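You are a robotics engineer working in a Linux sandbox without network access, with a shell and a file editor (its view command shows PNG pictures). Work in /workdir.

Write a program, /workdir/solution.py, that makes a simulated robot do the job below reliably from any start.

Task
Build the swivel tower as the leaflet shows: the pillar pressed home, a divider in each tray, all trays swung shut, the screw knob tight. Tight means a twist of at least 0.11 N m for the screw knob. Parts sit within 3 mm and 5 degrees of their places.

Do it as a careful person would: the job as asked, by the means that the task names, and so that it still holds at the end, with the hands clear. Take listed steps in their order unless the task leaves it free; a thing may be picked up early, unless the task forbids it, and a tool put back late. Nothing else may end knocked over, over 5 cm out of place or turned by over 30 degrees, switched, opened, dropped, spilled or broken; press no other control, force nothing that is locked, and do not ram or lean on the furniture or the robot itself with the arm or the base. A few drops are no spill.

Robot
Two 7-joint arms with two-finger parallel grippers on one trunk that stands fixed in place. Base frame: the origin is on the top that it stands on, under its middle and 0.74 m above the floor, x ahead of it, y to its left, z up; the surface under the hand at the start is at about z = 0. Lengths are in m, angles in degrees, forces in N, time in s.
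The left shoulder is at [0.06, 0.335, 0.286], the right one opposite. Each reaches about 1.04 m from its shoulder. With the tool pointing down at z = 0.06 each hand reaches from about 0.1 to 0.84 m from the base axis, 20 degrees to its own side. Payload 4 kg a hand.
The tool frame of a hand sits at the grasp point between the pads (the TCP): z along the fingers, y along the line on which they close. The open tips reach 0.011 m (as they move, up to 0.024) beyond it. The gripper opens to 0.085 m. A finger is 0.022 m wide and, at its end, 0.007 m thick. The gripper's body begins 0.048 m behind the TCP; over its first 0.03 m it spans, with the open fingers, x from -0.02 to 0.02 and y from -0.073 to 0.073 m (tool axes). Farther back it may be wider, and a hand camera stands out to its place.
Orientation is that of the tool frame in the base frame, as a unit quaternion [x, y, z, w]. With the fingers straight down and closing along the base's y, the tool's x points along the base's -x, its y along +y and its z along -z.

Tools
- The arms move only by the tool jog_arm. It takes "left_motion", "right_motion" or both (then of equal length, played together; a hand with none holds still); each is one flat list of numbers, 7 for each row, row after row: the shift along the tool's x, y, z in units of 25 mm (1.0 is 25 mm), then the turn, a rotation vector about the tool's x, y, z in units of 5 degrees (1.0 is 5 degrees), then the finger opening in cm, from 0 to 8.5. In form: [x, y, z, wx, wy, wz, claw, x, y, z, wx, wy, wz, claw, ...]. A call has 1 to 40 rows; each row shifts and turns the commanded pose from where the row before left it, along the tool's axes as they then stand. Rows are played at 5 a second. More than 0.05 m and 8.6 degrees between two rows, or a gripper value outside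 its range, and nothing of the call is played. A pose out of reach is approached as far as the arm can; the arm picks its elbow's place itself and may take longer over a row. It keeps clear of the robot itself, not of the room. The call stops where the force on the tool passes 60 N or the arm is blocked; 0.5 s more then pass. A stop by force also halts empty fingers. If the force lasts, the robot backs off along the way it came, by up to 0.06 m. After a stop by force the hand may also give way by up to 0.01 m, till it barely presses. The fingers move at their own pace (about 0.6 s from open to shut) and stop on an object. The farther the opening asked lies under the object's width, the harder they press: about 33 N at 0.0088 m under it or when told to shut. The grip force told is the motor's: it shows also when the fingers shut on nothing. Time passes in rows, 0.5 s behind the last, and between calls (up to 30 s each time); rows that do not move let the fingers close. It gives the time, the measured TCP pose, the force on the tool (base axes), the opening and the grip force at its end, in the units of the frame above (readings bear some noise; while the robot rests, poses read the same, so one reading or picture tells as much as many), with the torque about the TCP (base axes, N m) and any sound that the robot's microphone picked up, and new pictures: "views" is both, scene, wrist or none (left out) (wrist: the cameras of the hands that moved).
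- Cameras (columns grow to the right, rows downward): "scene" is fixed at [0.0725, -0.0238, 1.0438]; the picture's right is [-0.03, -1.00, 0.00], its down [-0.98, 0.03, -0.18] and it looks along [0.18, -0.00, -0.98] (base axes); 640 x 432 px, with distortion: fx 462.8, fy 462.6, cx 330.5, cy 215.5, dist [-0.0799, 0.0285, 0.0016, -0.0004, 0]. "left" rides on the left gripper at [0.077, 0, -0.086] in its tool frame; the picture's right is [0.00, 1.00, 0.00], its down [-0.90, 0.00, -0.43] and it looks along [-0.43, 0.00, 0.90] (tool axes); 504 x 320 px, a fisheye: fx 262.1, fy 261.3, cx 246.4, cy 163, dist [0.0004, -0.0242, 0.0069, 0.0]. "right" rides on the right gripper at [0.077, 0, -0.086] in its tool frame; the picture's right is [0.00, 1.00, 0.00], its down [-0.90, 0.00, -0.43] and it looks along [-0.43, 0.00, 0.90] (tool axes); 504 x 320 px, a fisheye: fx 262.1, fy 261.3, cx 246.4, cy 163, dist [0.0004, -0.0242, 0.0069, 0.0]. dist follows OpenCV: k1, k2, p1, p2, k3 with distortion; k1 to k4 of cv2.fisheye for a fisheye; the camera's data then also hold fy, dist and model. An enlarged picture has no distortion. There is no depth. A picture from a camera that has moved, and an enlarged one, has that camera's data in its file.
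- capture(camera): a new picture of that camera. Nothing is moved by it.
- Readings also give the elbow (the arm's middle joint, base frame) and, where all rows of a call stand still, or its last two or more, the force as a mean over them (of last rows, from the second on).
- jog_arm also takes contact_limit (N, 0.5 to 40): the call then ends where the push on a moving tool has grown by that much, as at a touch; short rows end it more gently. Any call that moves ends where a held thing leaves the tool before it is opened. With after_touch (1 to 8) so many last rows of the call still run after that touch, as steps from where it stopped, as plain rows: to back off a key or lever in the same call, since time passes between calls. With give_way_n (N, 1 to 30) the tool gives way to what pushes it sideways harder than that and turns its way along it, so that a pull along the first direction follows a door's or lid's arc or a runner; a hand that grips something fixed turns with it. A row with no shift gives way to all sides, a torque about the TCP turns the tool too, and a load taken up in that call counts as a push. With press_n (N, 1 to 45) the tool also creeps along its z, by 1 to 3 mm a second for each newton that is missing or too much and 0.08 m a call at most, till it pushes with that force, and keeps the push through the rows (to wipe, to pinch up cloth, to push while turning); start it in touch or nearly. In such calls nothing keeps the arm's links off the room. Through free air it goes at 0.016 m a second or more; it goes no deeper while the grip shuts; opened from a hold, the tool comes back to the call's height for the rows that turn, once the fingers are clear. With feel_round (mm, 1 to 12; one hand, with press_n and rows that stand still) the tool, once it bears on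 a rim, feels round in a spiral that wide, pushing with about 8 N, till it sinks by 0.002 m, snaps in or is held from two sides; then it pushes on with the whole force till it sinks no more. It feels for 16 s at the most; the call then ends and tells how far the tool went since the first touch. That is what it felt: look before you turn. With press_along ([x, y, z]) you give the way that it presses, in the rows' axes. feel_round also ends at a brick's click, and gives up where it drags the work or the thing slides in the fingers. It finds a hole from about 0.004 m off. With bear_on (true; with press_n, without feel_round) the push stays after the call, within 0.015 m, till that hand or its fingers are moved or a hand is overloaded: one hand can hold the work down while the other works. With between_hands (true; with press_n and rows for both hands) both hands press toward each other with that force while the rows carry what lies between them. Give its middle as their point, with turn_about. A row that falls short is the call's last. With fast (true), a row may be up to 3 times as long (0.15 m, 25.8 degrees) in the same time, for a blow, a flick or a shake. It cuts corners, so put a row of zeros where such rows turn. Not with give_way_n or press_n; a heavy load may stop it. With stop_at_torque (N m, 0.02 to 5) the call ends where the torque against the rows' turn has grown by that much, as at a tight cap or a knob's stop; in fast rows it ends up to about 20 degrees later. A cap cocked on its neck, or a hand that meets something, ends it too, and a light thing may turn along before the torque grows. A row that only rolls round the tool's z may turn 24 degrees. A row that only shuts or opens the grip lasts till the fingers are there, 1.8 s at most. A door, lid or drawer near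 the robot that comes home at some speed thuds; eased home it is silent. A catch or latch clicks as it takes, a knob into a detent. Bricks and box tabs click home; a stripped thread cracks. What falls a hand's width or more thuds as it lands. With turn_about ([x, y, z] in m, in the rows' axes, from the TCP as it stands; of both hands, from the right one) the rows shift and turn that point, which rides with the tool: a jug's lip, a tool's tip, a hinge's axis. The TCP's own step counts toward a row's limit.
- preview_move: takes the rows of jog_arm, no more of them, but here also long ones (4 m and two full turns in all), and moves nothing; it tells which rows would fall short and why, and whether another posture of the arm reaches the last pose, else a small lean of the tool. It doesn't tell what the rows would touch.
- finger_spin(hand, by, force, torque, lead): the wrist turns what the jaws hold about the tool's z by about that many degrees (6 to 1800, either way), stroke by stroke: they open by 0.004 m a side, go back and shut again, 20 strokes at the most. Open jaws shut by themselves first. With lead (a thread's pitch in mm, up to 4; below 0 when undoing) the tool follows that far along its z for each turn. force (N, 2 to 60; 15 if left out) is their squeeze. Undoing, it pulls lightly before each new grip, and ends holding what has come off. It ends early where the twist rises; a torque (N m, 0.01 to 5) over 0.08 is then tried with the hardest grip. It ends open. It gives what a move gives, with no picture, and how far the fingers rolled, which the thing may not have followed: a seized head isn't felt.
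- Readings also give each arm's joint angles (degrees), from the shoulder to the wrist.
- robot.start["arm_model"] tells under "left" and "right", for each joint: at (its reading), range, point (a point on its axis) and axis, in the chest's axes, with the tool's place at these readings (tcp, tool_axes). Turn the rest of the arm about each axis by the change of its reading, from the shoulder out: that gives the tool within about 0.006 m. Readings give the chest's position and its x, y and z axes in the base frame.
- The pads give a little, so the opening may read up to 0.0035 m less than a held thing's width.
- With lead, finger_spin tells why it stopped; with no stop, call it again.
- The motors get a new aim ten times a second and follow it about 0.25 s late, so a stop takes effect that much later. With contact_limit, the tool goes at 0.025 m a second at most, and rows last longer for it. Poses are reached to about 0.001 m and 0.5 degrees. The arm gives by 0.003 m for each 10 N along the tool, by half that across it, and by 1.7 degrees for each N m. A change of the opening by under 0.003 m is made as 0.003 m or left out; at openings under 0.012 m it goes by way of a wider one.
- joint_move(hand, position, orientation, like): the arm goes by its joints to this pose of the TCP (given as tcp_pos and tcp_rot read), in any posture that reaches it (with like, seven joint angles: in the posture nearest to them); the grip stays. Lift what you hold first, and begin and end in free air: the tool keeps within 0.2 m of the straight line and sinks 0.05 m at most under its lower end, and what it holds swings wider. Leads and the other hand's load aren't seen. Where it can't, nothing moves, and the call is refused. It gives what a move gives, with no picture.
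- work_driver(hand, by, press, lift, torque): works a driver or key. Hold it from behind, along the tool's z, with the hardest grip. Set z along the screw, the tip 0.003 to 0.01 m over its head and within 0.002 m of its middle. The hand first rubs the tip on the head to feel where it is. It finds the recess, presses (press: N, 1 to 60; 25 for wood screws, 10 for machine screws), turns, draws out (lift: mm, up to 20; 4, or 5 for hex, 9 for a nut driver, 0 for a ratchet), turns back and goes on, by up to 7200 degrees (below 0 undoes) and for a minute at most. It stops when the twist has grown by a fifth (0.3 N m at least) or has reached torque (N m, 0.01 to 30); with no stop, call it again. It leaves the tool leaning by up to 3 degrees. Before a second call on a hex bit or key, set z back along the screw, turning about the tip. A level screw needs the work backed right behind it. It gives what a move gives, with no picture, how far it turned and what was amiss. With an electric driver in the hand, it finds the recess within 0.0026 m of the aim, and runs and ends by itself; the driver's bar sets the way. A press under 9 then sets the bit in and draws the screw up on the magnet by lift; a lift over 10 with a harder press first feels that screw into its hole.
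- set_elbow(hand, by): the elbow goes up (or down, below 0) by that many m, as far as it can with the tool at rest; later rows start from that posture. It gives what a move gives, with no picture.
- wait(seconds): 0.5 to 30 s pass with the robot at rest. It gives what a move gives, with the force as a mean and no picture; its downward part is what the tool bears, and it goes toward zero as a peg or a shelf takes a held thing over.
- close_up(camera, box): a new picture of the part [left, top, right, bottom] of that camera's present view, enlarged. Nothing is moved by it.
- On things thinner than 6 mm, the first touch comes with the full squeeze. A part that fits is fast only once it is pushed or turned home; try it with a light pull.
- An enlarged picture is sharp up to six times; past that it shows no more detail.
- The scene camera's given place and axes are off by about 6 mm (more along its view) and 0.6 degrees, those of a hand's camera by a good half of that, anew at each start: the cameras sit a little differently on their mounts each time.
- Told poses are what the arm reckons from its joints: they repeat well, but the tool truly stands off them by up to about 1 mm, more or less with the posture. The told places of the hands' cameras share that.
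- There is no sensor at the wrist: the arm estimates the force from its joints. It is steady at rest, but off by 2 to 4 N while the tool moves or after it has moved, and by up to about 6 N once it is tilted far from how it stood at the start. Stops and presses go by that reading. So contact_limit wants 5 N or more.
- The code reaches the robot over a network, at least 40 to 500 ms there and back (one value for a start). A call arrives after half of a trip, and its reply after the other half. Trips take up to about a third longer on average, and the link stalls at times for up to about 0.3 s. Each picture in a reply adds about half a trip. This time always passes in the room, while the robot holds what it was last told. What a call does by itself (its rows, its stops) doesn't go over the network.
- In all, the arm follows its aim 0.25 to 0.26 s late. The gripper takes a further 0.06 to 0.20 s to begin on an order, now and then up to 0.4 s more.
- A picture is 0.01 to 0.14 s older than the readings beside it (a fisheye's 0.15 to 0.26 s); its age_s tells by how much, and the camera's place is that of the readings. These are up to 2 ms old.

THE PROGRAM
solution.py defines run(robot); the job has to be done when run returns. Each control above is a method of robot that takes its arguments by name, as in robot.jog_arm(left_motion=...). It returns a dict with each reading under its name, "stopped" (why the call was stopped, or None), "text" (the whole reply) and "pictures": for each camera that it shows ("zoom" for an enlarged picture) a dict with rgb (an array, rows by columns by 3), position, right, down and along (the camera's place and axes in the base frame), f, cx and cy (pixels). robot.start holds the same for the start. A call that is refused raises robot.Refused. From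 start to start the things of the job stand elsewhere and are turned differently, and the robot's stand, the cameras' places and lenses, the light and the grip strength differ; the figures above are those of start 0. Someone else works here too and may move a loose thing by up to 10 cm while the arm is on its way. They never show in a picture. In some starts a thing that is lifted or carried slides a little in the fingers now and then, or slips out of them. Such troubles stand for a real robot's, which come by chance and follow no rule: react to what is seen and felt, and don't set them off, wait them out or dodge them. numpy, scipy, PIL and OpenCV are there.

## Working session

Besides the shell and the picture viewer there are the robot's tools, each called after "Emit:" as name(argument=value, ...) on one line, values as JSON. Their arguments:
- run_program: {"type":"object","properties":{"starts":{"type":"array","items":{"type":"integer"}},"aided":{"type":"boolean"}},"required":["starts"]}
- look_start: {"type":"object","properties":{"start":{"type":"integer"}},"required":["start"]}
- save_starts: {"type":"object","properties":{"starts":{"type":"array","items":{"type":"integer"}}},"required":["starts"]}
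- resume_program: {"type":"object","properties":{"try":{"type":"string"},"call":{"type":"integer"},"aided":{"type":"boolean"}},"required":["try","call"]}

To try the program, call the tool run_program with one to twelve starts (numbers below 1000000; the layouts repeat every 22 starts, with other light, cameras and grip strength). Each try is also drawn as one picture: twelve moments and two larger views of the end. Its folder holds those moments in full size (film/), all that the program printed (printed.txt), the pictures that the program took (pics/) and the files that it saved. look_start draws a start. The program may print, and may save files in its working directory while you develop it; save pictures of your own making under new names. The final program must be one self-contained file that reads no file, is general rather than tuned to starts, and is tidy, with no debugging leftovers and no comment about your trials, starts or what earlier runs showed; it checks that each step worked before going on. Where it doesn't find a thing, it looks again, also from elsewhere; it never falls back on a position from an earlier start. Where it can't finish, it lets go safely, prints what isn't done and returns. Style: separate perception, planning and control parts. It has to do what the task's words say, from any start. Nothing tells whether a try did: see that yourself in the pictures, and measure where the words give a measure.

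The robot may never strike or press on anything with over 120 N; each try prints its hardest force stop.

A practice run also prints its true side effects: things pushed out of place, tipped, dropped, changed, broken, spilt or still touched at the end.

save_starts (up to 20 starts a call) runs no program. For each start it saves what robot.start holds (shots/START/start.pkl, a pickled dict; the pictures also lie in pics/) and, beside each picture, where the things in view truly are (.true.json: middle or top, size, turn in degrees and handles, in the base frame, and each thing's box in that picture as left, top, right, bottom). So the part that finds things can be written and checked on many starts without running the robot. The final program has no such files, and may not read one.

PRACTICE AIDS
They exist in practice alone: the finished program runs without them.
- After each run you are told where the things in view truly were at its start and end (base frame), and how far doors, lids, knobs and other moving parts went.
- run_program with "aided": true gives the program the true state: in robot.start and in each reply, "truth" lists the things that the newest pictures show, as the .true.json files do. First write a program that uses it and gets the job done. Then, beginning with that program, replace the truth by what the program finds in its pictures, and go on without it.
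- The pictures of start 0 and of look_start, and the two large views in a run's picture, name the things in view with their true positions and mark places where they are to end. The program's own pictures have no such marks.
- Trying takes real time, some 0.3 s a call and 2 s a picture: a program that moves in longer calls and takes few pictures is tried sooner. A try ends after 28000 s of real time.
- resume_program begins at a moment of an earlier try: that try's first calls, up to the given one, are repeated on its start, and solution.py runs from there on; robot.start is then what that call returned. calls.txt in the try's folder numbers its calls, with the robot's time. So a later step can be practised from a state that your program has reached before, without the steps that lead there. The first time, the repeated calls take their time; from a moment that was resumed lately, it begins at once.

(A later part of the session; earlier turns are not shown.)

```bash
cd /workdir; sed -n 1,520p src/30_perception*
```

```text
# ======================================================================================
# Perception
# ======================================================================================

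@dataclass(eq=False)
class Body:
    """A shape at a pose; fits move it along and about the axes of `pivot`, a pose within it."""
    shape: Shape
    pose: np.ndarray
    pivot: np.ndarray = field(default_factory=shift)

    @property
    def frame(self):
        return self.pose @ self.pivot

    def step(self, change):
        self.pose = self.frame @ nudge(change) @ inv(self.pivot)

    def solids(self):
        return [solid.moved(self.pose) for solid in self.shape.solids]

    def skin(self):
        return place(self.pose, self.shape.skin())


def assembly(shown, hidden=()):
    """One shape made of several bodies; the hidden ones add no outlines."""
    return Shape([], [solid for body in (*shown, *hidden) for solid in body.solids()],
                 [Piece(body.shape, body.pose) for body in shown])


@dataclass(eq=False)
class Mount:
    """How a camera truly sits against its told place, and how well that is known."""
    error: np.ndarray = field(default_factory=shift)
    weight: np.ndarray = field(
        default_factory=lambda: np.diag(in_metres([3.5] * 3 + [0.35] * 3) ** -2.0))

    def pin(self, point, off):
        """Notes that a known point, given in the camera's frame, is seen `off` from its place."""
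        self.error = self.error @ shift(*-off)
        lever = np.c_[np.eye(3), np.cross(np.eye(3), point).T]
        self.weight = self.weight + lever.T @ lever / (0.15 * MM) ** 2


def told_pose(picture):
    """The pose of the camera that took a picture: x to the right, y down, z along the view."""
    pose = shift(*picture["position"])
    pose[:3, :3] = Rotation.from_matrix(
        np.array([picture[axis] for axis in ("right", "down", "along")]).T).as_matrix()
    return pose


class Camera:
    """The lens of a picture at a told pose; `cover` holds the solids of the hand that carries it."""

    def __init__(self, picture, told, mount, cover):
        self.picture, self.told, self.mount, self.cover = picture, told, mount, cover
        self.size = np.array(picture["rgb"].shape[1::-1])
        self.fisheye = picture.get("model") == "fisheye"    # its centre counts from a pixel's corner
        self.centre = np.array([picture["cx"], picture["cy"]]) - 0.5 * self.fisheye

    @property
    def pose(self):
        return self.told @ self.mount.error

    def project(self, points):
        """The pixels of points, and whether they lie in the picture."""
        picture, pose = self.picture, self.pose
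        p = (points - pose[:3, 3]) @ pose[:3, :3]
        flat = p[..., :2] / np.maximum(p[..., 2:], 1e-3)
        square = (flat ** 2).sum(-1, keepdims=True) + 1e-12
        if self.fisheye:
            angle = np.arctan(np.sqrt(square))
            bend = np.polyval([*picture["dist"][::-1], 1], angle ** 2)
            flat = flat * angle * bend / np.sqrt(square)
        focal = [picture["f"], picture.get("fy", picture["f"])]
        pixels = flat * focal + self.centre
        inside = (pixels > 2).all(-1) & (pixels < self.size - 3).all(-1) & (square[..., 0] < 3.2)
        return pixels, inside

    def visible(self, points, solids=()):
        seen, eye = self.project(points)[1], self.pose[:3, 3]
        for solid in [*self.cover, *solids]:
            seen &= ~solid.hides(eye, points)
        return seen


class View(Camera):
    """A camera with the picture that it took."""

    def __init__(self, picture, mount, cover=()):
        super().__init__(picture, told_pose(picture), mount, cover)
        rgb = cv2.GaussianBlur(picture["rgb"].astype(np.float32), (0, 0), 0.6)
        self.colours = np.dstack([rgb, rgb.min(2)])

    def read(self, pixels):
        """Red, green, blue and whiteness at a two-dimensional array of pixels."""
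        return cv2.remap(self.colours, pixels.astype(np.float32), None, cv2.INTER_LINEAR,
                         borderMode=cv2.BORDER_REPLICATE)

    def colour(self, points, solids=()):
        """The median colour of the points in sight, or None if there are too few."""
        seen = self.visible(points, solids)
        if seen.sum() < 8:
            return None
        return np.median(self.read(self.project(points[seen])[0][None])[0, :, :3], axis=0)


class EdgeTrace:
    """The edges that a view shows across the visible samples of a body's outline."""
    STEP = 0.5

    def __init__(self, body, view, solids):
        self.view, self.body = view, body
        eye = place(inv(body.pose), view.pose[:3, 3])
        samples = body.shape.samples(eye)
        points = place(body.pose, samples[:, :3])
        seen = view.visible(points, [*solids, *body.solids()])
        along = samples[:, 3:6] @ body.pose[:3, :3].T
        pixels = view.project(points)[0]
        slope = np.stack([view.project(points + 1e-5 * axis)[0] - pixels
                          for axis in np.eye(3)], -1) / 1e-5
        tangent = np.einsum("nij,nj->ni", slope, along)
        seen &= norm(tangent, axis=1) > 0.2 * norm(slope[:, 0], axis=1)
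        self.total, self.count = len(samples), int(seen.sum())
        self.local, self.white = samples[seen, :3], samples[seen, 6]
        self.points, self.pixels, self.tangent = points[seen], pixels[seen], unit(tangent[seen])
        self.normal = self.tangent[:, ::-1] * [-1, 1]
        self.pull = np.einsum("ni,nij->nj", self.normal, slope[seen])

    def response(self, pose):
        """How far each edge moves, in pixels, per step of whatever has that pose."""
        pull = self.pull @ pose[:3, :3]
        return np.c_[pull, np.cross(place(inv(pose), self.points), pull)]

    def scan(self, reach):
        """Finds the edges within `reach` pixels: their offsets and strengths."""
        ticks = np.arange(-np.ceil(reach / self.STEP) - 3, np.ceil(reach / self.STEP) + 4)
        across = self.pixels[:, None] + (ticks * self.STEP)[:, None] * self.normal[:, None]
        left, middle, right = (self.view.read(across + side * self.tangent[:, None])
                               for side in (-1, 0, 1))
        colour = (left + middle + right) / 3
        rise = colour[:, 2:] - colour[:, :-2]
        slant = norm((right - left)[:, 1:-1, :3], axis=2) / 2 / np.sqrt(3)
        size = np.where(self.white[:, None] == 0, norm(rise[..., :3], axis=2) / np.sqrt(3),
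                        np.maximum(rise[..., 3] * -self.white[:, None], 0))
        before, peak, after = size[:, :-2], size[:, 1:-1], size[:, 2:]
        contrast = peak / (colour[:, 2:-2, :3].mean(2) + 25)
        strength = contrast ** 2 / (contrast ** 2 + 0.05 ** 2)
        strength *= peak ** 2 / (peak ** 2 + (2 * slant[:, 1:-1]) ** 2 + 1e-6)
        self.strength = np.where((peak > before) & (peak >= after), strength, 0)
        bend = np.minimum(before - 2 * peak + after, -1e-6)
        self.offset = (ticks[2:-2] + np.clip((before - after) / (2 * bend), -1, 1)) * self.STEP

    def nearest(self, blur):
        """For each sample, the offset and the weight of the likeliest edge."""
        weight = self.strength * np.exp(-0.5 * (self.offset / blur[:, None]) ** 2)
        best = np.arange(self.count), weight.argmax(1)
        return self.offset[best], weight[best]

    def blur(self, doubt):
        """A doubt in metres as pixels."""
        return np.hypot(norm(self.pull, axis=1) * doubt, 0.6)

    def votes(self, steps, doubt):
        """The support of the edges for each of some small steps of the body."""
        moves = self.response(self.body.frame) @ steps.T
        self.scan(min(abs(moves).max(), 80) + 1)
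        sigma = np.median(self.blur(doubt)) / self.STEP
        spread = cv2.GaussianBlur(self.strength.astype(np.float32), (2 * int(3 * sigma) + 1, 1),
                                  sigma) * sigma * np.sqrt(2 * np.pi)
        width = spread.shape[1]
        index = np.clip(np.rint(moves / self.STEP).astype(int) + width // 2, 0, width - 1)
        return np.take_along_axis(np.minimum(spread, 1), index, 1).sum(0)


def traces_of(body, views, solids):
    traces = (EdgeTrace(body, view, solids) for view in views)
    return [trace for trace in traces if trace.count >= 6]


def in_metres(six):
    """Three lengths in millimetres and three angles in degrees as metres and radians."""
    return np.array(six, float) * np.repeat([MM, np.pi / 180], 3)


def search(body, views, span, solids=(), ticks=15):
    """Moves a body to the best place on a grid of steps within `span` (mm and degrees)."""
    span = in_metres(span)
    axes = [np.linspace(-s, s, ticks) if s else [0] for s in span]
    steps = np.array(list(itertools.product(*axes)))
    doubt = max(span[:3].max(), 0.04 * span[3:].max()) / (ticks - 1)
    traces = traces_of(body, views, solids)
    if traces:
        votes = sum(trace.votes(steps, doubt) for trace in traces)
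        votes *= 1 - 0.03 * ((steps / np.maximum(span, 1e-9)) ** 2).sum(1)
        body.step(steps[votes.argmax()])


def refine(bodies, views, freedom, solids=(), mounts=(), doubts=(1.0, 0.6, 0.4, 0.25)):
    """Fits bodies to the edges next to their outlines, and with them the given mounts.

    `freedom` tells how far a body may be off along and about its axes (mm and degrees).
    """
    size = 6 * (len(bodies) + len(mounts))
    stiffness = np.diag(np.maximum(in_metres(freedom), 1e-7) ** -2.0)
    starts = [body.frame for body in bodies] + [mount.error for mount in mounts]
    priors = [stiffness] * len(bodies) + [mount.weight for mount in mounts]
    for doubt in doubts:
        matrix, vector = np.zeros((size, size)), np.zeros(size)
        now = [body.frame for body in bodies] + [mount.error for mount in mounts]
        for k, prior in enumerate(priors):
            matrix[6 * k:6 * k + 6, 6 * k:6 * k + 6] = prior
            vector[6 * k:6 * k + 6] = prior @ step_between(now[k], starts[k])
        for k, body in enumerate(bodies):
            others = [s for other in bodies if other is not body for s in other.solids()]
            for trace in traces_of(body, views, [*solids, *others]):
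                blur = trace.blur(doubt * MM)
                trace.scan(2.5 * blur.max())
                offset, weight = trace.nearest(blur)
                rows = np.zeros((trace.count, size))
                rows[:, 6 * k:6 * k + 6] = trace.response(body.frame)
                if trace.view.mount in mounts:
                    m = 6 * (len(bodies) + mounts.index(trace.view.mount))
                    rows[:, m:m + 6] = -trace.response(trace.view.pose)
                weight = weight / trace.blur(0.3 * MM) ** 2
                matrix += rows.T @ (rows * weight[:, None])
                vector += rows.T @ (offset * weight)
        step = np.linalg.solve(matrix, vector).reshape(-1, 6)
        for body, change in zip(bodies, step):
            body.step(change)
        for mount, change in zip(mounts, step[len(bodies):]):
            mount.error = mount.error @ nudge(change)


def support(body, view, solids=()):
    """The share of a body's visible outline that lies on edges, and the share that is visible."""
    trace = EdgeTrace(body, view, solids)
    if trace.count < 6:
        return 0.0, 0.0
    blur = trace.blur(0.4 * MM)
    trace.scan(2 * blur.max())
    return trace.nearest(blur)[1].mean(), trace.count / trace.total


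def agreement(body, views, solids=(), least_seen=0.4):
    """The mean support of the three best views that show enough of a body."""
    found = [support(body, view, solids) for view in views]
    shares = [share for share, seen in found if seen > least_seen]
    return np.mean(sorted(shares)[-3:]) if shares else 0.0


def hue_of(body, views, samples, solids=()):
    """The hue and the saturation at some samples of a body; None for both if none are in sight."""
    colours = [view.colour(place(body.pose, samples[:, :3]), solids) for view in views]
    colours = [colour / (colour.max() + 10) for colour in colours if colour is not None]
    if not colours:
        return None, None
    hue, saturation, _ = colorsys.rgb_to_hsv(*np.median(colours, axis=0))
    return 360 * hue, saturation


def has_colour(name, hue, saturation):
    """Whether a colour suits the named part."""
    if hue is None:
        return False
    if name in TRAY_HUES:
        nearest = min(TRAY_HUES, key=lambda tray: abs(wrap(TRAY_HUES[tray] - hue)))
        return saturation > 0.2 and name == nearest
    if name == "lid":
        return 15 < hue < 50
    if name == "knob":
        return 0.1 < saturation < 0.75 and abs(wrap(hue - 5)) < 24
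    return saturation < 0.3


def flute_shades(x, view, moved):
    """How much lighter a divider's wave is than the hollow beside it, at some places along it.

    `moved` takes points from the divider's frame to where they are to be read.
    """
    light, dark = (view.read(view.project(moved(np.c_[x, side * flute(x), 20 + 0 * x] * MM))[0])
                   [..., :3].mean(2) for side in (1, -1))
    return (light - dark) / (light + dark + 10)


def flute_contrast(divider, view, solids, steps):
    """For each small step of a divider, how plainly its flute shows and ends where it should."""
    def moved(points):
        points = place(inv(divider.pivot), points)
        return place(divider.frame, points + steps[:, None, :3] + np.cross(steps[:, None, 3:], points))

    x = np.arange(-44.5, 45)
    x = x[(abs(flute(x)) > 0.6) & (abs(abs(x) - 37) > 1.2)]
    x = x[view.visible(place(divider.pose, np.c_[x, flute(x), 20 + 0 * x] * MM), solids)]
    if (abs(x) < 37).sum() < 12:
        return np.zeros(len(steps))
    contrast = flute_shades(x, view, moved)
    beyond = sum(np.maximum(contrast[:, side * x > 37].sum(1), 0) for side in (1, -1))
    return (contrast[:, abs(x) < 37].sum(1) - beyond) / (abs(x) < 37).sum()


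def count_crests(dividers, views):
    """Moves a divider, as fitted to each view, along its flute till the flute's ends match.

    A flute that is moved by one crest looks the same on a divider that is turned round.
    """
    crests = CREST_AT + CREST_PITCH * np.arange(-4 - CREST_COUNT // 2, 5 + CREST_COUNT // 2)
    contrast = sum(flute_shades(crests + off, view, lambda points: place(divider.pose, [points]))[0]
                   for divider, view in zip(dividers, views) for off in (-0.5, 0, 0.5))
    count = np.convolve(contrast, np.ones(CREST_COUNT), "valid").argmax() - 4
    for divider in dividers:
        divider.pose = (divider.pose @ shift((CREST_AT + count * CREST_PITCH) * MM)
                        @ turn_z(180 * count) @ shift(-CREST_AT * MM))


def summits(scores, width, count):
    """The rows and columns of the highest scores that have none higher next to them."""
    tops = np.argwhere(scores == cv2.dilate(scores, np.ones((width, width))))
    return tops[np.argsort(-scores[tuple(tops.T)])[:count]]


def best_of(found, least):
    """Of some pairs of a score and a thing, the best thing; None if it scores less than `least`."""
    score, thing = max(found, key=lambda pair: pair[0], default=(0, None))
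    return thing if score >= least else None


class Plan:
    """The directions of the edges that some views show, laid out on a level plane."""
    CELL = 2 * MM

    def __init__(self, views, height, region, solids=()):
        self.corner, far = np.array(region, float)
        coarse = np.ceil((far - self.corner) / (4 * self.CELL)).astype(int)
        x, y = (self.corner[k] + (4 * np.arange(coarse[k]) + 1.5) * self.CELL for k in (0, 1))
        points = np.dstack([*np.meshgrid(x, y), np.full(coarse[::-1], height)])
        total, self.field = 1e-3, 0
        for view in views:
            pixels = view.project(points)[0]
            detail = np.minimum(*(norm(np.gradient(pixels, axis=k), axis=2) for k in (0, 1))) / 4
            weight = view.visible(points, solids) * np.minimum(detail, 1.3) ** 3
            weight = cv2.resize(cv2.erode(weight, None), None, fx=4, fy=4)[..., None]
            colour = view.read(cv2.resize(pixels, None, fx=4, fy=4))[..., :3]
            colour = cv2.GaussianBlur(np.log(colour + 20), (0, 0), 0.6)
            dx, dy = (cv2.Sobel(colour, -1, *order, scale=0.125) for order in ((1, 0), (0, 1)))
            xx, yy, xy = (cv2.transform(product, np.ones((1, 3)) / 3)
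                          for product in (dx * dx, dy * dy, dx * dy))
            self.field += weight * np.dstack([yy - xx, -2 * xy]) / (xx + yy + 0.03 ** 2)[..., None]
            total += weight
        self.field = (self.field / total).astype(np.float32)

    def template(self, outline, yaw):
        """The cells of a turned outline and the directions expected there."""
        cells = np.rint(place(turn_z(yaw), outline[:, :3])[:, :2] / self.CELL).astype(int)
        x, y = place(turn_z(yaw), outline[:, 3:6]).T[:2]
        return cells, np.c_[x * x - y * y, 2 * x * y] / len(outline)

    def match(self, outline, yaw):
        """How well a turned outline fits at each cell."""
        cells, directions = self.template(outline, yaw)
        half = abs(cells).max()
        kernel = np.zeros((2 * half + 1, 2 * half + 1, 2), np.float32)
        np.add.at(kernel, (cells[:, 1] + half, cells[:, 0] + half), directions)
        return sum(cv2.filter2D(self.field[..., k], -1, kernel[..., k],
                                borderType=cv2.BORDER_CONSTANT) for k in (0, 1))

    def peaks(self, outline, yaws, count):
        """The poses at which an outline fits best, the best first."""
        scores = np.array([self.match(outline, yaw) for yaw in yaws])
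        return [shift(*self.corner + np.array([x, y]) * self.CELL)
                @ turn_z(yaws[scores[:, y, x].argmax()])
                for y, x in summits(scores.max(0), 15, count) if scores[:, y, x].max() > 0.15]

    def heading(self, outline, pose):
        """The pose, turned on the spot to where an outline fits best."""
        centre = np.rint((pose[:2, 3] - self.corner) / self.CELL).astype(int)

        def score(yaw):
            cells, directions = self.template(outline, yaw)
            column, row = np.clip(cells + centre, 0, np.array(self.field.shape[1::-1]) - 1).T
            return (self.field[row, column] * directions).sum()

        return shift(*pose[:3, 3]) @ turn_z(max(range(0, 360, 3), key=score))


class Finder:
    """Finds the parts that stand on the table, within a region that some views show."""

    def __init__(self, views, region, solids=()):
        self.views, self.region, self.solids, self.plans = views, region, list(solids), {}

    def plan(self, height):
        if height not in self.plans:
            self.plans[height] = Plan(self.views, height * MM, self.region, self.solids)
        return self.plans[height]

    def settle(self, shape, pose, turning=4):
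        """A body fitted on the table near a pose, and how well the views agree with it."""
        body = Body(shape, pose)
        views = sorted((view for view in self.views if view.visible(pose[None, :3, 3]).all()),
                       key=lambda view: norm(view.pose[:3, 3] - pose[:3, 3])
                       / view.picture["f"])[:4] or self.views
        search(body, views, (3, 3, 0, 0, 0, turning), self.solids, ticks=7)
        refine([body], views, (3, 3, 0, 0, 0, turning), self.solids, doubts=(0.8, 0.5, 0.3))
        return agreement(body, views, self.solids, 0.25), body

    def rims(self):
        return [Body(RIM, pose) for pose in self.plan(24).peaks(TRAY_RIM, [0], 5)]

    def find(self, name):
        """A thing by its name, or None."""
        if name in TRAY_HUES:
            return best_of([(score, body) for score, body in self.trays
                            if has_colour(name, *hue_of(body, self.views, arc(18, 3)))], 0.33)
        return {"foot": self.foot, "rack": self.rack, "pillar": self.pillar, "lid": self.lid,
                "knob": self.knob}[name]()

    def trays(self):
        """What may be trays, each with its score."""
        plan = self.plan(24)
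        return [self.settle(TRAY, plan.heading(TRAY_SLEEVE, pose))
                for pose in plan.peaks(TRAY_RIM, [0], 9)]

    def lid(self):
        plan = self.plan(6)
        found = [self.settle(LID, plan.heading(np.vstack(LID.edges[:-1]), pose))
                 for pose in plan.peaks(arc(42, 7), [0], 9)]
        return best_of([(score, body) for score, body in found
                        if has_colour("lid", *hue_of(body, self.views, arc(26, 7)))], 0.55)

    def foot(self, shape=FOOT):
        square = rectangle(125, 125, 15, corner=14.5)
        centre = shift(*-np.array(FOOT_MIDDLE) * MM)
        return best_of([self.settle(shape, pose @ turn_z(quarter) @ centre)
                        for pose in self.plan(15).peaks(square, range(0, 90, 5), 3)
                        for quarter in range(0, 360, 90)], 0.5)

    def rack(self):
        """The rack; its dividers tell its place best, as its outline half matches a slot away."""
        found = (self.settle(RACK, pose)
                 for pose in self.plan(28).peaks(SLOT_LINES, range(0, 180, 6), 3))
        return next((body for score, body in found if score > 0.45), None)

    def pillar(self):
        """The pillar on its stand; the pose is that of the stand."""
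        shape = assembly([Body(STAND, shift()), Body(PILLAR, shift(z=STAND_TOP))])
        return best_of([self.settle(shape, pose, 8)
                        for pose in self.plan(6).peaks(STAND_OUTLINE, range(0, 90, 10), 8)], 0.35)

    def knob(self):
        found = []
        for pose in self.plan(15).peaks(arc(14, 15, spacing=2), [0], 10):
            score, body = self.settle(KNOB, pose, 0)
            hue, saturation = hue_of(body, self.views, arc(10, 19, spacing=2))
            if has_colour("knob", hue, saturation):
                found.append((score * np.exp(-(wrap(hue - 5) / 24) ** 4), body))
        return best_of(found, 0.3)


class Heap:
    """The edges that some views show at all heights of a region, to find a fallen part in."""
    CELL, LEVEL, LEVELS, BORDER, WAYS = 2 * Plan.CELL, 8 * MM, 24, 20, 8

    def __init__(self, views, region, solids):
        self.views, self.solids, self.corner = views, solids, np.r_[region[0], 0]
        fields = [Plan(views, level * self.LEVEL, region, solids).field
                  for level in range(self.LEVELS)]
        self.edges = []    # for each direction, the strength of the edges by level, y and x
        for angle in np.arange(self.WAYS) * 2 * np.pi / self.WAYS:
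            along = np.float32([np.cos(angle), np.sin(angle)])
            maps = np.clip([cv2.dilate(field @ along, None)[::2, ::2] for field in fields], 0, 1)
            self.edges.append(np.pad(np.int16(255 * maps), ((0, 0), *[[self.BORDER] * 2] * 2)))

    @staticmethod
    def attitudes(looks):
        """Poses on the table that bring each side of a part to the top."""
        for tilt in range(36, 91, 18) if looks.spin == 180 else range(0, 181, 18):
            count = max(1, 2 * round(looks.spin * np.sin(np.radians(tilt)) / 40))
            for spin in np.arange(count) * looks.spin / count:
                pose = turn_y(tilt) @ turn_z(spin) @ inv(looks.shape.middle())
                yield shift(z=-place(pose, looks.shape.skin())[:, 2].min()) @ pose

    def peaks(self, looks, attitude, top, wanted):
        """The best scores and poses of a part in one attitude that rests no higher than `top`."""
        eye = place(inv(attitude), (0, 0, 0.4))
        samples = looks.shape.samples(eye)
        samples = samples[~np.any([s.hides(eye, samples[:, :3]) for s in looks.shape.solids], 0)
                          & (abs(samples[:, 3:6] @ attitude[2, :3]) < 0.8)]
        count = min(len(samples), 48)
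        samples = np.vstack([samples[np.arange(count) * len(samples) // count], *looks.voids])
        points, along = place(attitude, samples[:, :3]), samples[:, 3:6] @ attitude[:3, :3].T
        levels = np.rint(points[:, 2] / self.LEVEL).astype(int).clip(0)
        yaws = np.linspace(0, 360, int(900 * norm(points[:, :2], axis=1).max()), endpoint=False)
        size = np.array(self.edges[0].shape) - [levels.max(), 2 * self.BORDER, 2 * self.BORDER]
        size[0] = min(size[0], top / self.LEVEL + 2)
        scores = np.zeros((len(yaws), *size), np.int16)
        for score, yaw in zip(scores, yaws):
            cells = np.rint(place(turn_z(yaw), points) / self.CELL).astype(int) + self.BORDER
            ways = (np.arctan2(along[:, 1], along[:, 0]) / np.pi + yaw / 180) * self.WAYS
            for k, ((x, y, _), z, way) in enumerate(zip(cells, levels, ways)):
                edges = self.edges[round(way) % self.WAYS]
                edges = edges[z:z + size[0], y:y + size[1], x:x + size[2]]
                score += edges if k < count else -edges
        best = scores.max((0, 1))
        for y, x in summits(best, 7, wanted):
            yaw, z = np.unravel_index(scores[..., y, x].argmax(), scores.shape[:2])
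            spot = self.corner + [x * self.CELL, y * self.CELL, z * self.LEVEL]
            yield best[y, x] / count, shift(*spot) @ turn_z(yaws[yaw]) @ attitude

    def guesses(self, name, looks, top):
        """The poses near which a part may lie, the likeliest first."""
        attitudes = list(self.attitudes(looks))
        peaks = [peak for pose in attitudes
                 for peak in self.peaks(looks, pose, top, max(5, 400 // len(attitudes)))]
        bodies = (Body(looks.shape, pose) for _, pose in sorted(peaks, key=lambda peak: -peak[0]))
```

```bash
cd /workdir; sed -n 520,870p src/30_perception*
```

```text
        bodies = (Body(looks.shape, pose) for _, pose in sorted(peaks, key=lambda peak: -peak[0]))
        poses = (body.pose for body in bodies if rests(body, self.solids, 10 * MM)
                 and shows_colour(name, body, looks, self.views, self.solids))
        return list(itertools.islice(poses, 40))


def flute_peaks(views, region, height):
    """The poses of upright dividers whose flutes some views may show near a height, best first."""
    xs, ys = (np.arange(*span, MM) for span in np.transpose(region))
    points = np.dstack([*np.meshgrid(xs, ys), np.full((len(ys), len(xs)), height)])
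    shades = [np.log(view.read(view.project(points)[0])[..., :3].mean(2) + 15) for view in views]
    kernel, yaws, scores = np.zeros((75, 75)), np.arange(0, 180, 2.5), []
    kernel[38], kernel[36] = np.outer((1, -1), flute(np.arange(-37, 38)))
    for yaw in yaws:
        turned = cv2.warpAffine(kernel, cv2.getRotationMatrix2D((37, 37), -yaw, 1), (75, 75))
        scores.append(sum(cv2.dilate(cv2.filter2D(shade, -1, turned - turned.mean()),
                                     np.ones((7, 7))) for shade in shades))
    scores = np.array(scores)
    return [shift(xs[x], ys[y], height - 0.02) @ turn_z(yaws[scores[:, y, x].argmax()])
            for y, x in summits(scores.max(0), 9, 2000)]


def in_line(pose, other):
    """Whether two dividers stand in one line, so that their flutes may be the same one."""
    ends = abs(place(inv(other) @ pose, [(-0.03, 0, 0.02), (0.03, 0, 0.02)]) - [0, 0, 0.02])
    return ends[:, 1].max() < 6 * MM and ends[:, 0].min() < 0.04 and ends[:, 2].max() < 0.015


def crossing(eyes, points):
    """The point nearest to the sight lines from some eyes through some points."""
    rays = unit(points - eyes)
    across = np.eye(3) - rays[:, :, None] * rays[:, None]
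    return np.linalg.solve(across.sum(0), np.einsum("nij,nj->i", across, eyes))


def locate_flute(pose, views, solids):
    """Places a divider by its flute in two or more views; gives the flute's contrast and the pose."""
    for span in ((4, 6, 0, 0, 0, 4), (3, 6, 0, 0, 0, 2.4)):
        dividers = [Body(DIVIDER, pose) for _ in views]
        contrasts = np.array([fit_divider(*pair, solids, span) for pair in zip(dividers, views)])
        count_crests(dividers, views)
        pose = dividers[contrasts.argmax()].pose
    plain = contrasts > 0.25
    if plain.sum() < 2:
        return 0.0, pose
    eyes = np.array([view.pose[:3, 3] for view in views])[plain]
    first, last = (crossing(eyes, np.array([place(d.pose, (x, 0, 0.02)) for d in dividers])[plain])
                   for x in (-0.037, 0.037))
    x, y, z = unit(last - first)
    return contrasts[plain].mean(), (shift(*(first + last) / 2) @ turn([0, 0, np.arctan2(y, x)])
                                     @ turn([0, -np.arcsin(z), 0]) @ shift(z=-0.02))


def standing_divider(views, region, heights, solids, known):
    """The pose of a divider, other than the known ones, that shows its flute, or None."""
    found = []
    for height in heights:
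        tried = []
        for pose in flute_peaks(views, region, height):
            if len(tried) < 4 and not any(in_line(pose, other) for other in known + tried):
                tried.append(pose)
        found += [locate_flute(pose, views, solids) for pose in tried]
    return best_of([(contrast, pose) for contrast, pose in found
                    if not any(in_line(pose, other) for other in known)], 0.37)


def spread(body):
    return np.vstack([solid.surface(5 * MM) for solid in body.solids()])


def rests(body, solids, leeway):
    """Whether a body lies on the table or on some solids, give or take a leeway."""
    points = spread(body)
    lowest = points[:, 2].min()
    return lowest > -leeway and min(lowest, clearance(points, solids)) < leeway


def shows_colour(name, body, looks, views, solids):
    return has_colour(name, *hue_of(body, views, looks.patches, [*solids, *body.solids()]))


def stands_out(body, views, solids):
    """The share of a white outline along which the inside is clearly the whiter side."""
    found = [np.zeros(1)]
    for trace in traces_of(body, views, solids):
        out = trace.normal * (2 * MM * trace.white * norm(trace.pull, axis=1))[:, None]
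        outer, inner = trace.view.read(trace.pixels + [out, -out])[..., 3]
        found.append(inner > 1.12 * outer)
    return np.concatenate(found).mean()


def looks_right(name, body, looks, views, solids):
    """Whether a body has the colour of the named part, and a divider's face stands out white."""
    if looks is LOOKS[DIVIDER] and min(stands_out(body, views, solids),
                                       agreement(body, views, solids, 0.1) + 0.05) < 0.78:
        return False
    return shows_colour(name, body, looks, views, solids)


def evidence(body, views, solids):
    """How surely views show a body: the more of its outline they bear out, the surer."""
    found = [np.zeros(1)]
    for trace in traces_of(body, views, solids):
        blur = trace.blur(0.4 * MM)
        trace.scan(2 * blur.max())
        found.append(trace.nearest(blur)[1] - 0.35)
    found = np.concatenate(found)
    return found.sum() / np.sqrt(len(found))


class Scene:
    """Where the things of the job are: loose ones on the table, built ones on the foot."""

    def __init__(self):
        self.foot = None      # the pose of the tower
        self.fixed = {}       # the stand and the rack
        self.loose = {}
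        self.built = {}       # with poses in the tower's frame, in the order of building

    def tower(self, but=None, bare=False):
        """The foot with what is built on it, as one body; a bare one shows foot and pillar only."""
        parts = [body for name, body in self.built.items() if name != but]
        layers = [body for body in parts if body.shape in (TRAY, LID) and not bare]
        shown = [Body(FOOT, shift()), *(body for body in parts if body.shape is PILLAR)]
        shown += layers[-1:]
        return Body(assembly(shown, [body for body in parts if body not in shown]), self.foot)

    def track(self, view, solids=(), turns=(0,)):
        """Finds the tower a little off its noted place, perhaps turned round its rod."""
        shape, solids = self.tower().shape, [*solids, *self.on_table()]
        guesses = [Body(shape, self.foot @ swung(angle)) for angle in turns]
        self.foot = levelled(max(guesses, key=lambda g: fit_on_table(g, [view], solids, 6, 5)).pose)

    def refit(self, views, solids, pivot):
        """Fits the tower closely at a point, then its top tray; gives the views' agreement."""
        base, solids = self.tower(bare=True), solids + self.on_table()
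        base.pose, base.pivot = levelled(self.foot), shift(*pivot)
        refine([base], views, (2, 2, 1, 0.25, 0.25, 2), solids, doubts=(1, 0.6, 0.4, 0.25, 0.2))
        self.foot = levelled(base.frame, base.frame[2, 3]) @ inv(base.pivot)
        name = self.open_tray()
        if name:
            noted = self.built[name].pose
            tray = Body(TRAY, self.foot @ swung(yaw_of(noted), noted[2, 3]), ROD)
            others = solids + self.tower(name).solids()
            search(tray, views, (0, 0, 0, 0, 0, 6), others, ticks=25)
            refine([tray], views[-1:], (0.7, 0.7, 0.5, 0, 0, 2), others)
            self.built[name].pose = levelled(inv(self.foot) @ tray.pose, noted[2, 3])
        return agreement(base, views, solids, 0.1)

    def seat(self, step):
        """Where a part belongs; a divider goes where its tray has swung to."""
        if step.kind.shape is DIVIDER:
            return self.foot @ self.built[self.open_tray()].pose @ shift(z=TRAY_FLOOR)
        return self.foot @ step.seat

    def on_table(self, but=None):
        """The solids of all that is not in the tower."""
        bodies = [body for name, body in {**self.fixed, **self.loose}.items() if name != but]
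        return [solid for body in bodies for solid in body.solids()]

    def solids(self, but=None):
        return self.on_table(but) + ([] if self.foot is None else self.tower(but).solids())

    def calibrate(self, views):
        """Gives some views from one place a mount of their own, fitted to the known things."""
        mount = replace(views[0].mount)
        for view in views:
            view.mount = mount
        bodies = [Body(body.shape, body.pose) for body in
                  (self.tower(), *self.fixed.values(), *self.loose.values())
                  if body.shape is not DIVIDER]
        refine(bodies, views, (2, 2, 0, 0, 0, 2), mounts=[mount], doubts=(2, 1.2, 0.7, 0.4))

    def stray(self, name, shape, views, near, reach, poses=()):
        """A part that some close views show lying anyhow within `reach` of a place, or None.

        To bear out poses that were guessed before, the views must show it more plainly.
        """
        self.calibrate(views)
        region, solids = [near[:2, 3] - reach, near[:2, 3] + reach], self.solids()
        top = max(body.pose[2, 3] for body in (Body(FOOT, shift(z=FOOT_TOP)),
                                               *self.built.values())) + TRAY_HEIGHT
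        known = [body.pose for body in self.loose.values() if body.shape is shape]
        guesses = Heap(views, region, solids).guesses(name, LOOKS[shape], top)
        pose = fit_stray(name, shape, [*poses, *guesses], views, solids, known, 3 if poses else 1.5)
        if pose is None and shape is DIVIDER:
            by_tower = apart(near, self.foot) < reach + 0.05
            heights = [0.027, *[top + 2 * MM, top + 17 * MM] * bool(by_tower)]
            pose = standing_divider(views, region, heights, solids, known)
        return None if pose is None else tidied(Body(shape, pose))

    def open_tray(self):
        """The name of the top tray, unless there is none or the lid is on it."""
        layers = [name for name, body in self.built.items() if body.shape in (TRAY, LID)]
        return layers[-1] if layers and layers[-1] in TRAY_HUES else None

    def set_rack(self, rack, names):
        """Notes the rack, with its y toward the stand, and the named dividers in its slots."""
        toward = place(inv(rack.pose), self.fixed["stand"].pose[:3, 3])
        rack.pose = rack.pose @ turn_z(0 if toward[1] > 0 else 180)
        self.fixed["rack"] = rack
        for slot, name in enumerate(names):
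            self.loose[name] = Body(DIVIDER, rack.pose @ shift(0, (2 - slot) * SLOT_PITCH, SLOT_FLOOR))

    def bench(self):
        """The frame of the work place: at the stand, and turned like the rack."""
        return shift(*self.fixed["stand"].pose[:3, 3]) @ turn_z(yaw_of(self.fixed["rack"].pose))


def calibrate_on_pads(pictures, eye, mount, gap):
    """Pins a hand camera's mount by where its pictures show the pads; `eye` is its told pose."""
    views = [View(picture, mount) for picture in pictures]
    for view in views:
        view.told = eye
    pads = Body(pad_outline(gap), shift())
    search(pads, views, (9, 9, 9, 0, 0, 0), ticks=19)
    refine([pads], views, (3, 3, 3, 0.3, 0.3, 0.3))
    if agreement(pads, views) > 0.5:
        mount.pin(inv(eye)[:3, 3], pads.pose[:3, 3] @ eye[:3, :3])


def fit_on_table(body, views, solids, span=6, turning=4):
    """Fits a body that stands level within `span` mm of its pose; gives the views' agreement."""
    search(body, views, (span, span, 0, 0, 0, turning), solids, ticks=13)
    refine([body], views, (3, 3, 0.5, 0.2, 0.2, turning), solids)
    return agreement(body, views, solids, 0.12)


def fit_turnable(body, views, solids):
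    """Fits a tray or the lid: first its middle, then its turn."""
    fit_on_table(body, views, solids, 7, 0)
    ears = body.shape.marks()
    turned = [Body(ears, body.pose @ turn_z(angle)) for angle in (0, -12, 12, -24, 24)]
    best = max(turned, key=lambda guess: fit_on_table(guess, views, solids, 0, 7))
    body.pose = body.pose @ turn_z(yaw_of(inv(body.pose) @ best.pose))
    refine([body], views, (3, 3, 0.5, 0.2, 0.2, 4), solids)
    return min(agreement(body, views, solids, 0.12),
               agreement(Body(ears, body.pose), views, solids, 0.12) + 0.1)


def fit_in_tower(body, views, solids):
    """Fits a part that may sit a little high, askew or turned on the tower."""
    turning, tipping = 8 * (body.shape in (TRAY, LID)), 2 * (body.shape is not KNOB)
    search(body, views, (3, 3, 3, 0, 0, turning), solids, ticks=7)
    refine([body], views, (2, 2, 1.5, tipping, tipping, turning), solids,
           doubts=(1.5, 1, 0.7, 0.4, 0.25))
    return agreement(body, views, solids, 0.1)


def fit_divider(body, view, solids, span):
    """Fits a divider within `span` (mm and degrees) of its pose; gives its flute's contrast."""
    start, coarse = body.frame, np.array([1, 0.6, 1, 1, 2, 0.8])
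    likely = in_metres((3, 6, 1.5, 1, 1.5, 3))
    for span, ticks in ((span, coarse), (np.minimum(span, coarse), coarse / 4)):
        axes = [np.linspace(-s, s, 2 * int(np.ceil(s / tick)) + 1) for s, tick in zip(span, ticks)]
        steps = in_metres(list(itertools.product(*axes)))
        contrast = flute_contrast(body, view, solids, steps)
        far = np.log1p(((steps + step_between(start, body.frame)) / likely) ** 2).sum(1)
        best = np.argmax((contrast + 0.01) * (1 - 0.05 * far))
        body.step(steps[best])
    return contrast[best]


def fit_in_hand(body, view):
    """Fits a part whose pivot lies between the pads, where it may have slid and swung."""
    if body.shape is DIVIDER:
        view = View(view.picture, view.mount)    # the top edge shows between the fingers
        return fit_divider(body, view, [], (6, 2.4, 4, 0, 10, 0)) > 0.14
    across, along = (0, 2.4, 0, 3, 0, 3), (5, 0, 3, 0, 9, 0)
    orders, freedom = ([], [across, along], [along, across], [along]), (2, 0.8, 1.5, 1.5, 2.5, 2)
    if body.shape is KNOB:
        orders, freedom = ([(4, 2.4, 0, 0, 0, 0)],), (2, 0.8, 0.2, 0, 0, 0)
    guesses = [Body(body.shape, body.pose, body.pivot) for _ in orders]
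    for guess, order in zip(guesses, orders):
        for span in order:
            search(guess, [view], span, ticks=17)
        for doubts in ((2, 1.5, 1.0, 0.6), (1.0, 0.7, 0.5, 0.3, 0.2)):
            if body.shape in (TRAY, LID):
                marks = Body(body.shape.marks(), guess.pose)
                search(marks, [view], (0, 0, 0, 0, 0, 7), ticks=29)
                guess.pose = marks.pose
            refine([guess], [view], freedom, doubts=doubts)
    body.pose = max(guesses, key=lambda guess: agreement(guess, [view], [], 0.08)).pose
    return agreement(body, [view], [], 0.08) > 0.4


def has_fallen(pose):
    return tilt_of(pose) > 2


def fit_stray(name, shape, poses, views, solids, known, least):
    """The pose at which views show a part, other than the known ones, near one of some poses.

    None if their evidence is less than `least`.
    """
    looks, middle = LOOKS[shape], shape.middle()
    tipping = np.degrees(9 * MM / np.ptp(shape.skin(), axis=0).max())

    def fitted(pose):
        body = Body(looks.shape, pose, middle)
        search(body, views, (6, 6, 6, 0, 0, 0), solids, ticks=7)
        search(body, views, (2, 2, 2, tipping, tipping, 0), solids, ticks=5)
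        refine([body], views, (5, 5, 5, 10, 10, 10), solids, doubts=(2, 1.4, 1, 0.7, 0.4, 0.3))
        plain = (all(norm((body.frame - other @ middle)[:3, 3]) > 6 * MM for other in known)
                 and rests(body, solids, 6 * MM) and looks_right(name, body, looks, views, solids))
        score = evidence(body, views, solids) + 0.3 * body.pose[2, 2]    # if in doubt, upright
        return score if plain else -np.inf, body.pose

    found, places = sorted(map(fitted, poses), key=lambda pair: -pair[0]), []
    for _, pose in list(found):
        if len(places) < 3 and all(apart(pose @ middle, other) > 0.012 for other in places):
            places.append(pose @ middle)
            found += [fitted(pose @ twin) for twin in looks.twins]
    pose = best_of(found, least)
    return None if pose is None else settled(Body(shape, pose), solids)


def fit_fallen(name, body, view, solids):
    """Moves a part that lies anyhow a little over the table; tells whether a view shows it."""
    looks, middle = LOOKS[body.shape], (body.pose @ body.shape.middle())[:3, 3]
    guess = Body(looks.shape, body.pose, inv(body.pose) @ shift(*middle))
    search(guess, [view], (4, 4, 0, 0, 0, 3), solids, ticks=9)
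    refine([guess], [view], (3, 3, 0.5, 1, 1, 3), solids, doubts=(1.4, 1, 0.7, 0.5, 0.3))
    body.pose = guess.pose
    return agreement(guess, [view], solids, 0.1) > 0.45 and looks_right(name, guess, looks, [view], solids)


def settled(body, solids):
    """The pose of a body, moved a little up or down till it just touches what it lies on."""
    points = spread(body)

    def loss(rise):
        moved = points + [0, 0, rise]
        return abs(min(moved[:, 2].min(), clearance(moved, solids))) + 0.1 * abs(rise)

    return shift(z=min(np.linspace(-2.5, 2.5, 21) * MM, key=loss)) @ body.pose


def tidied(body):
    """A found part, set level if it nearly is; a round one is turned so that its y lies level."""
    pose = body.pose
    if tilt_of(pose) < 5:
        pose = levelled(pose, pose[2, 3] * (pose[2, 3] > 3 * MM))
    elif LOOKS[body.shape].spin == 0:
        pose = pose @ turn([0, 0, np.arctan2(pose[2, 1], pose[2, 0])])
    return Body(body.shape, pose)
```

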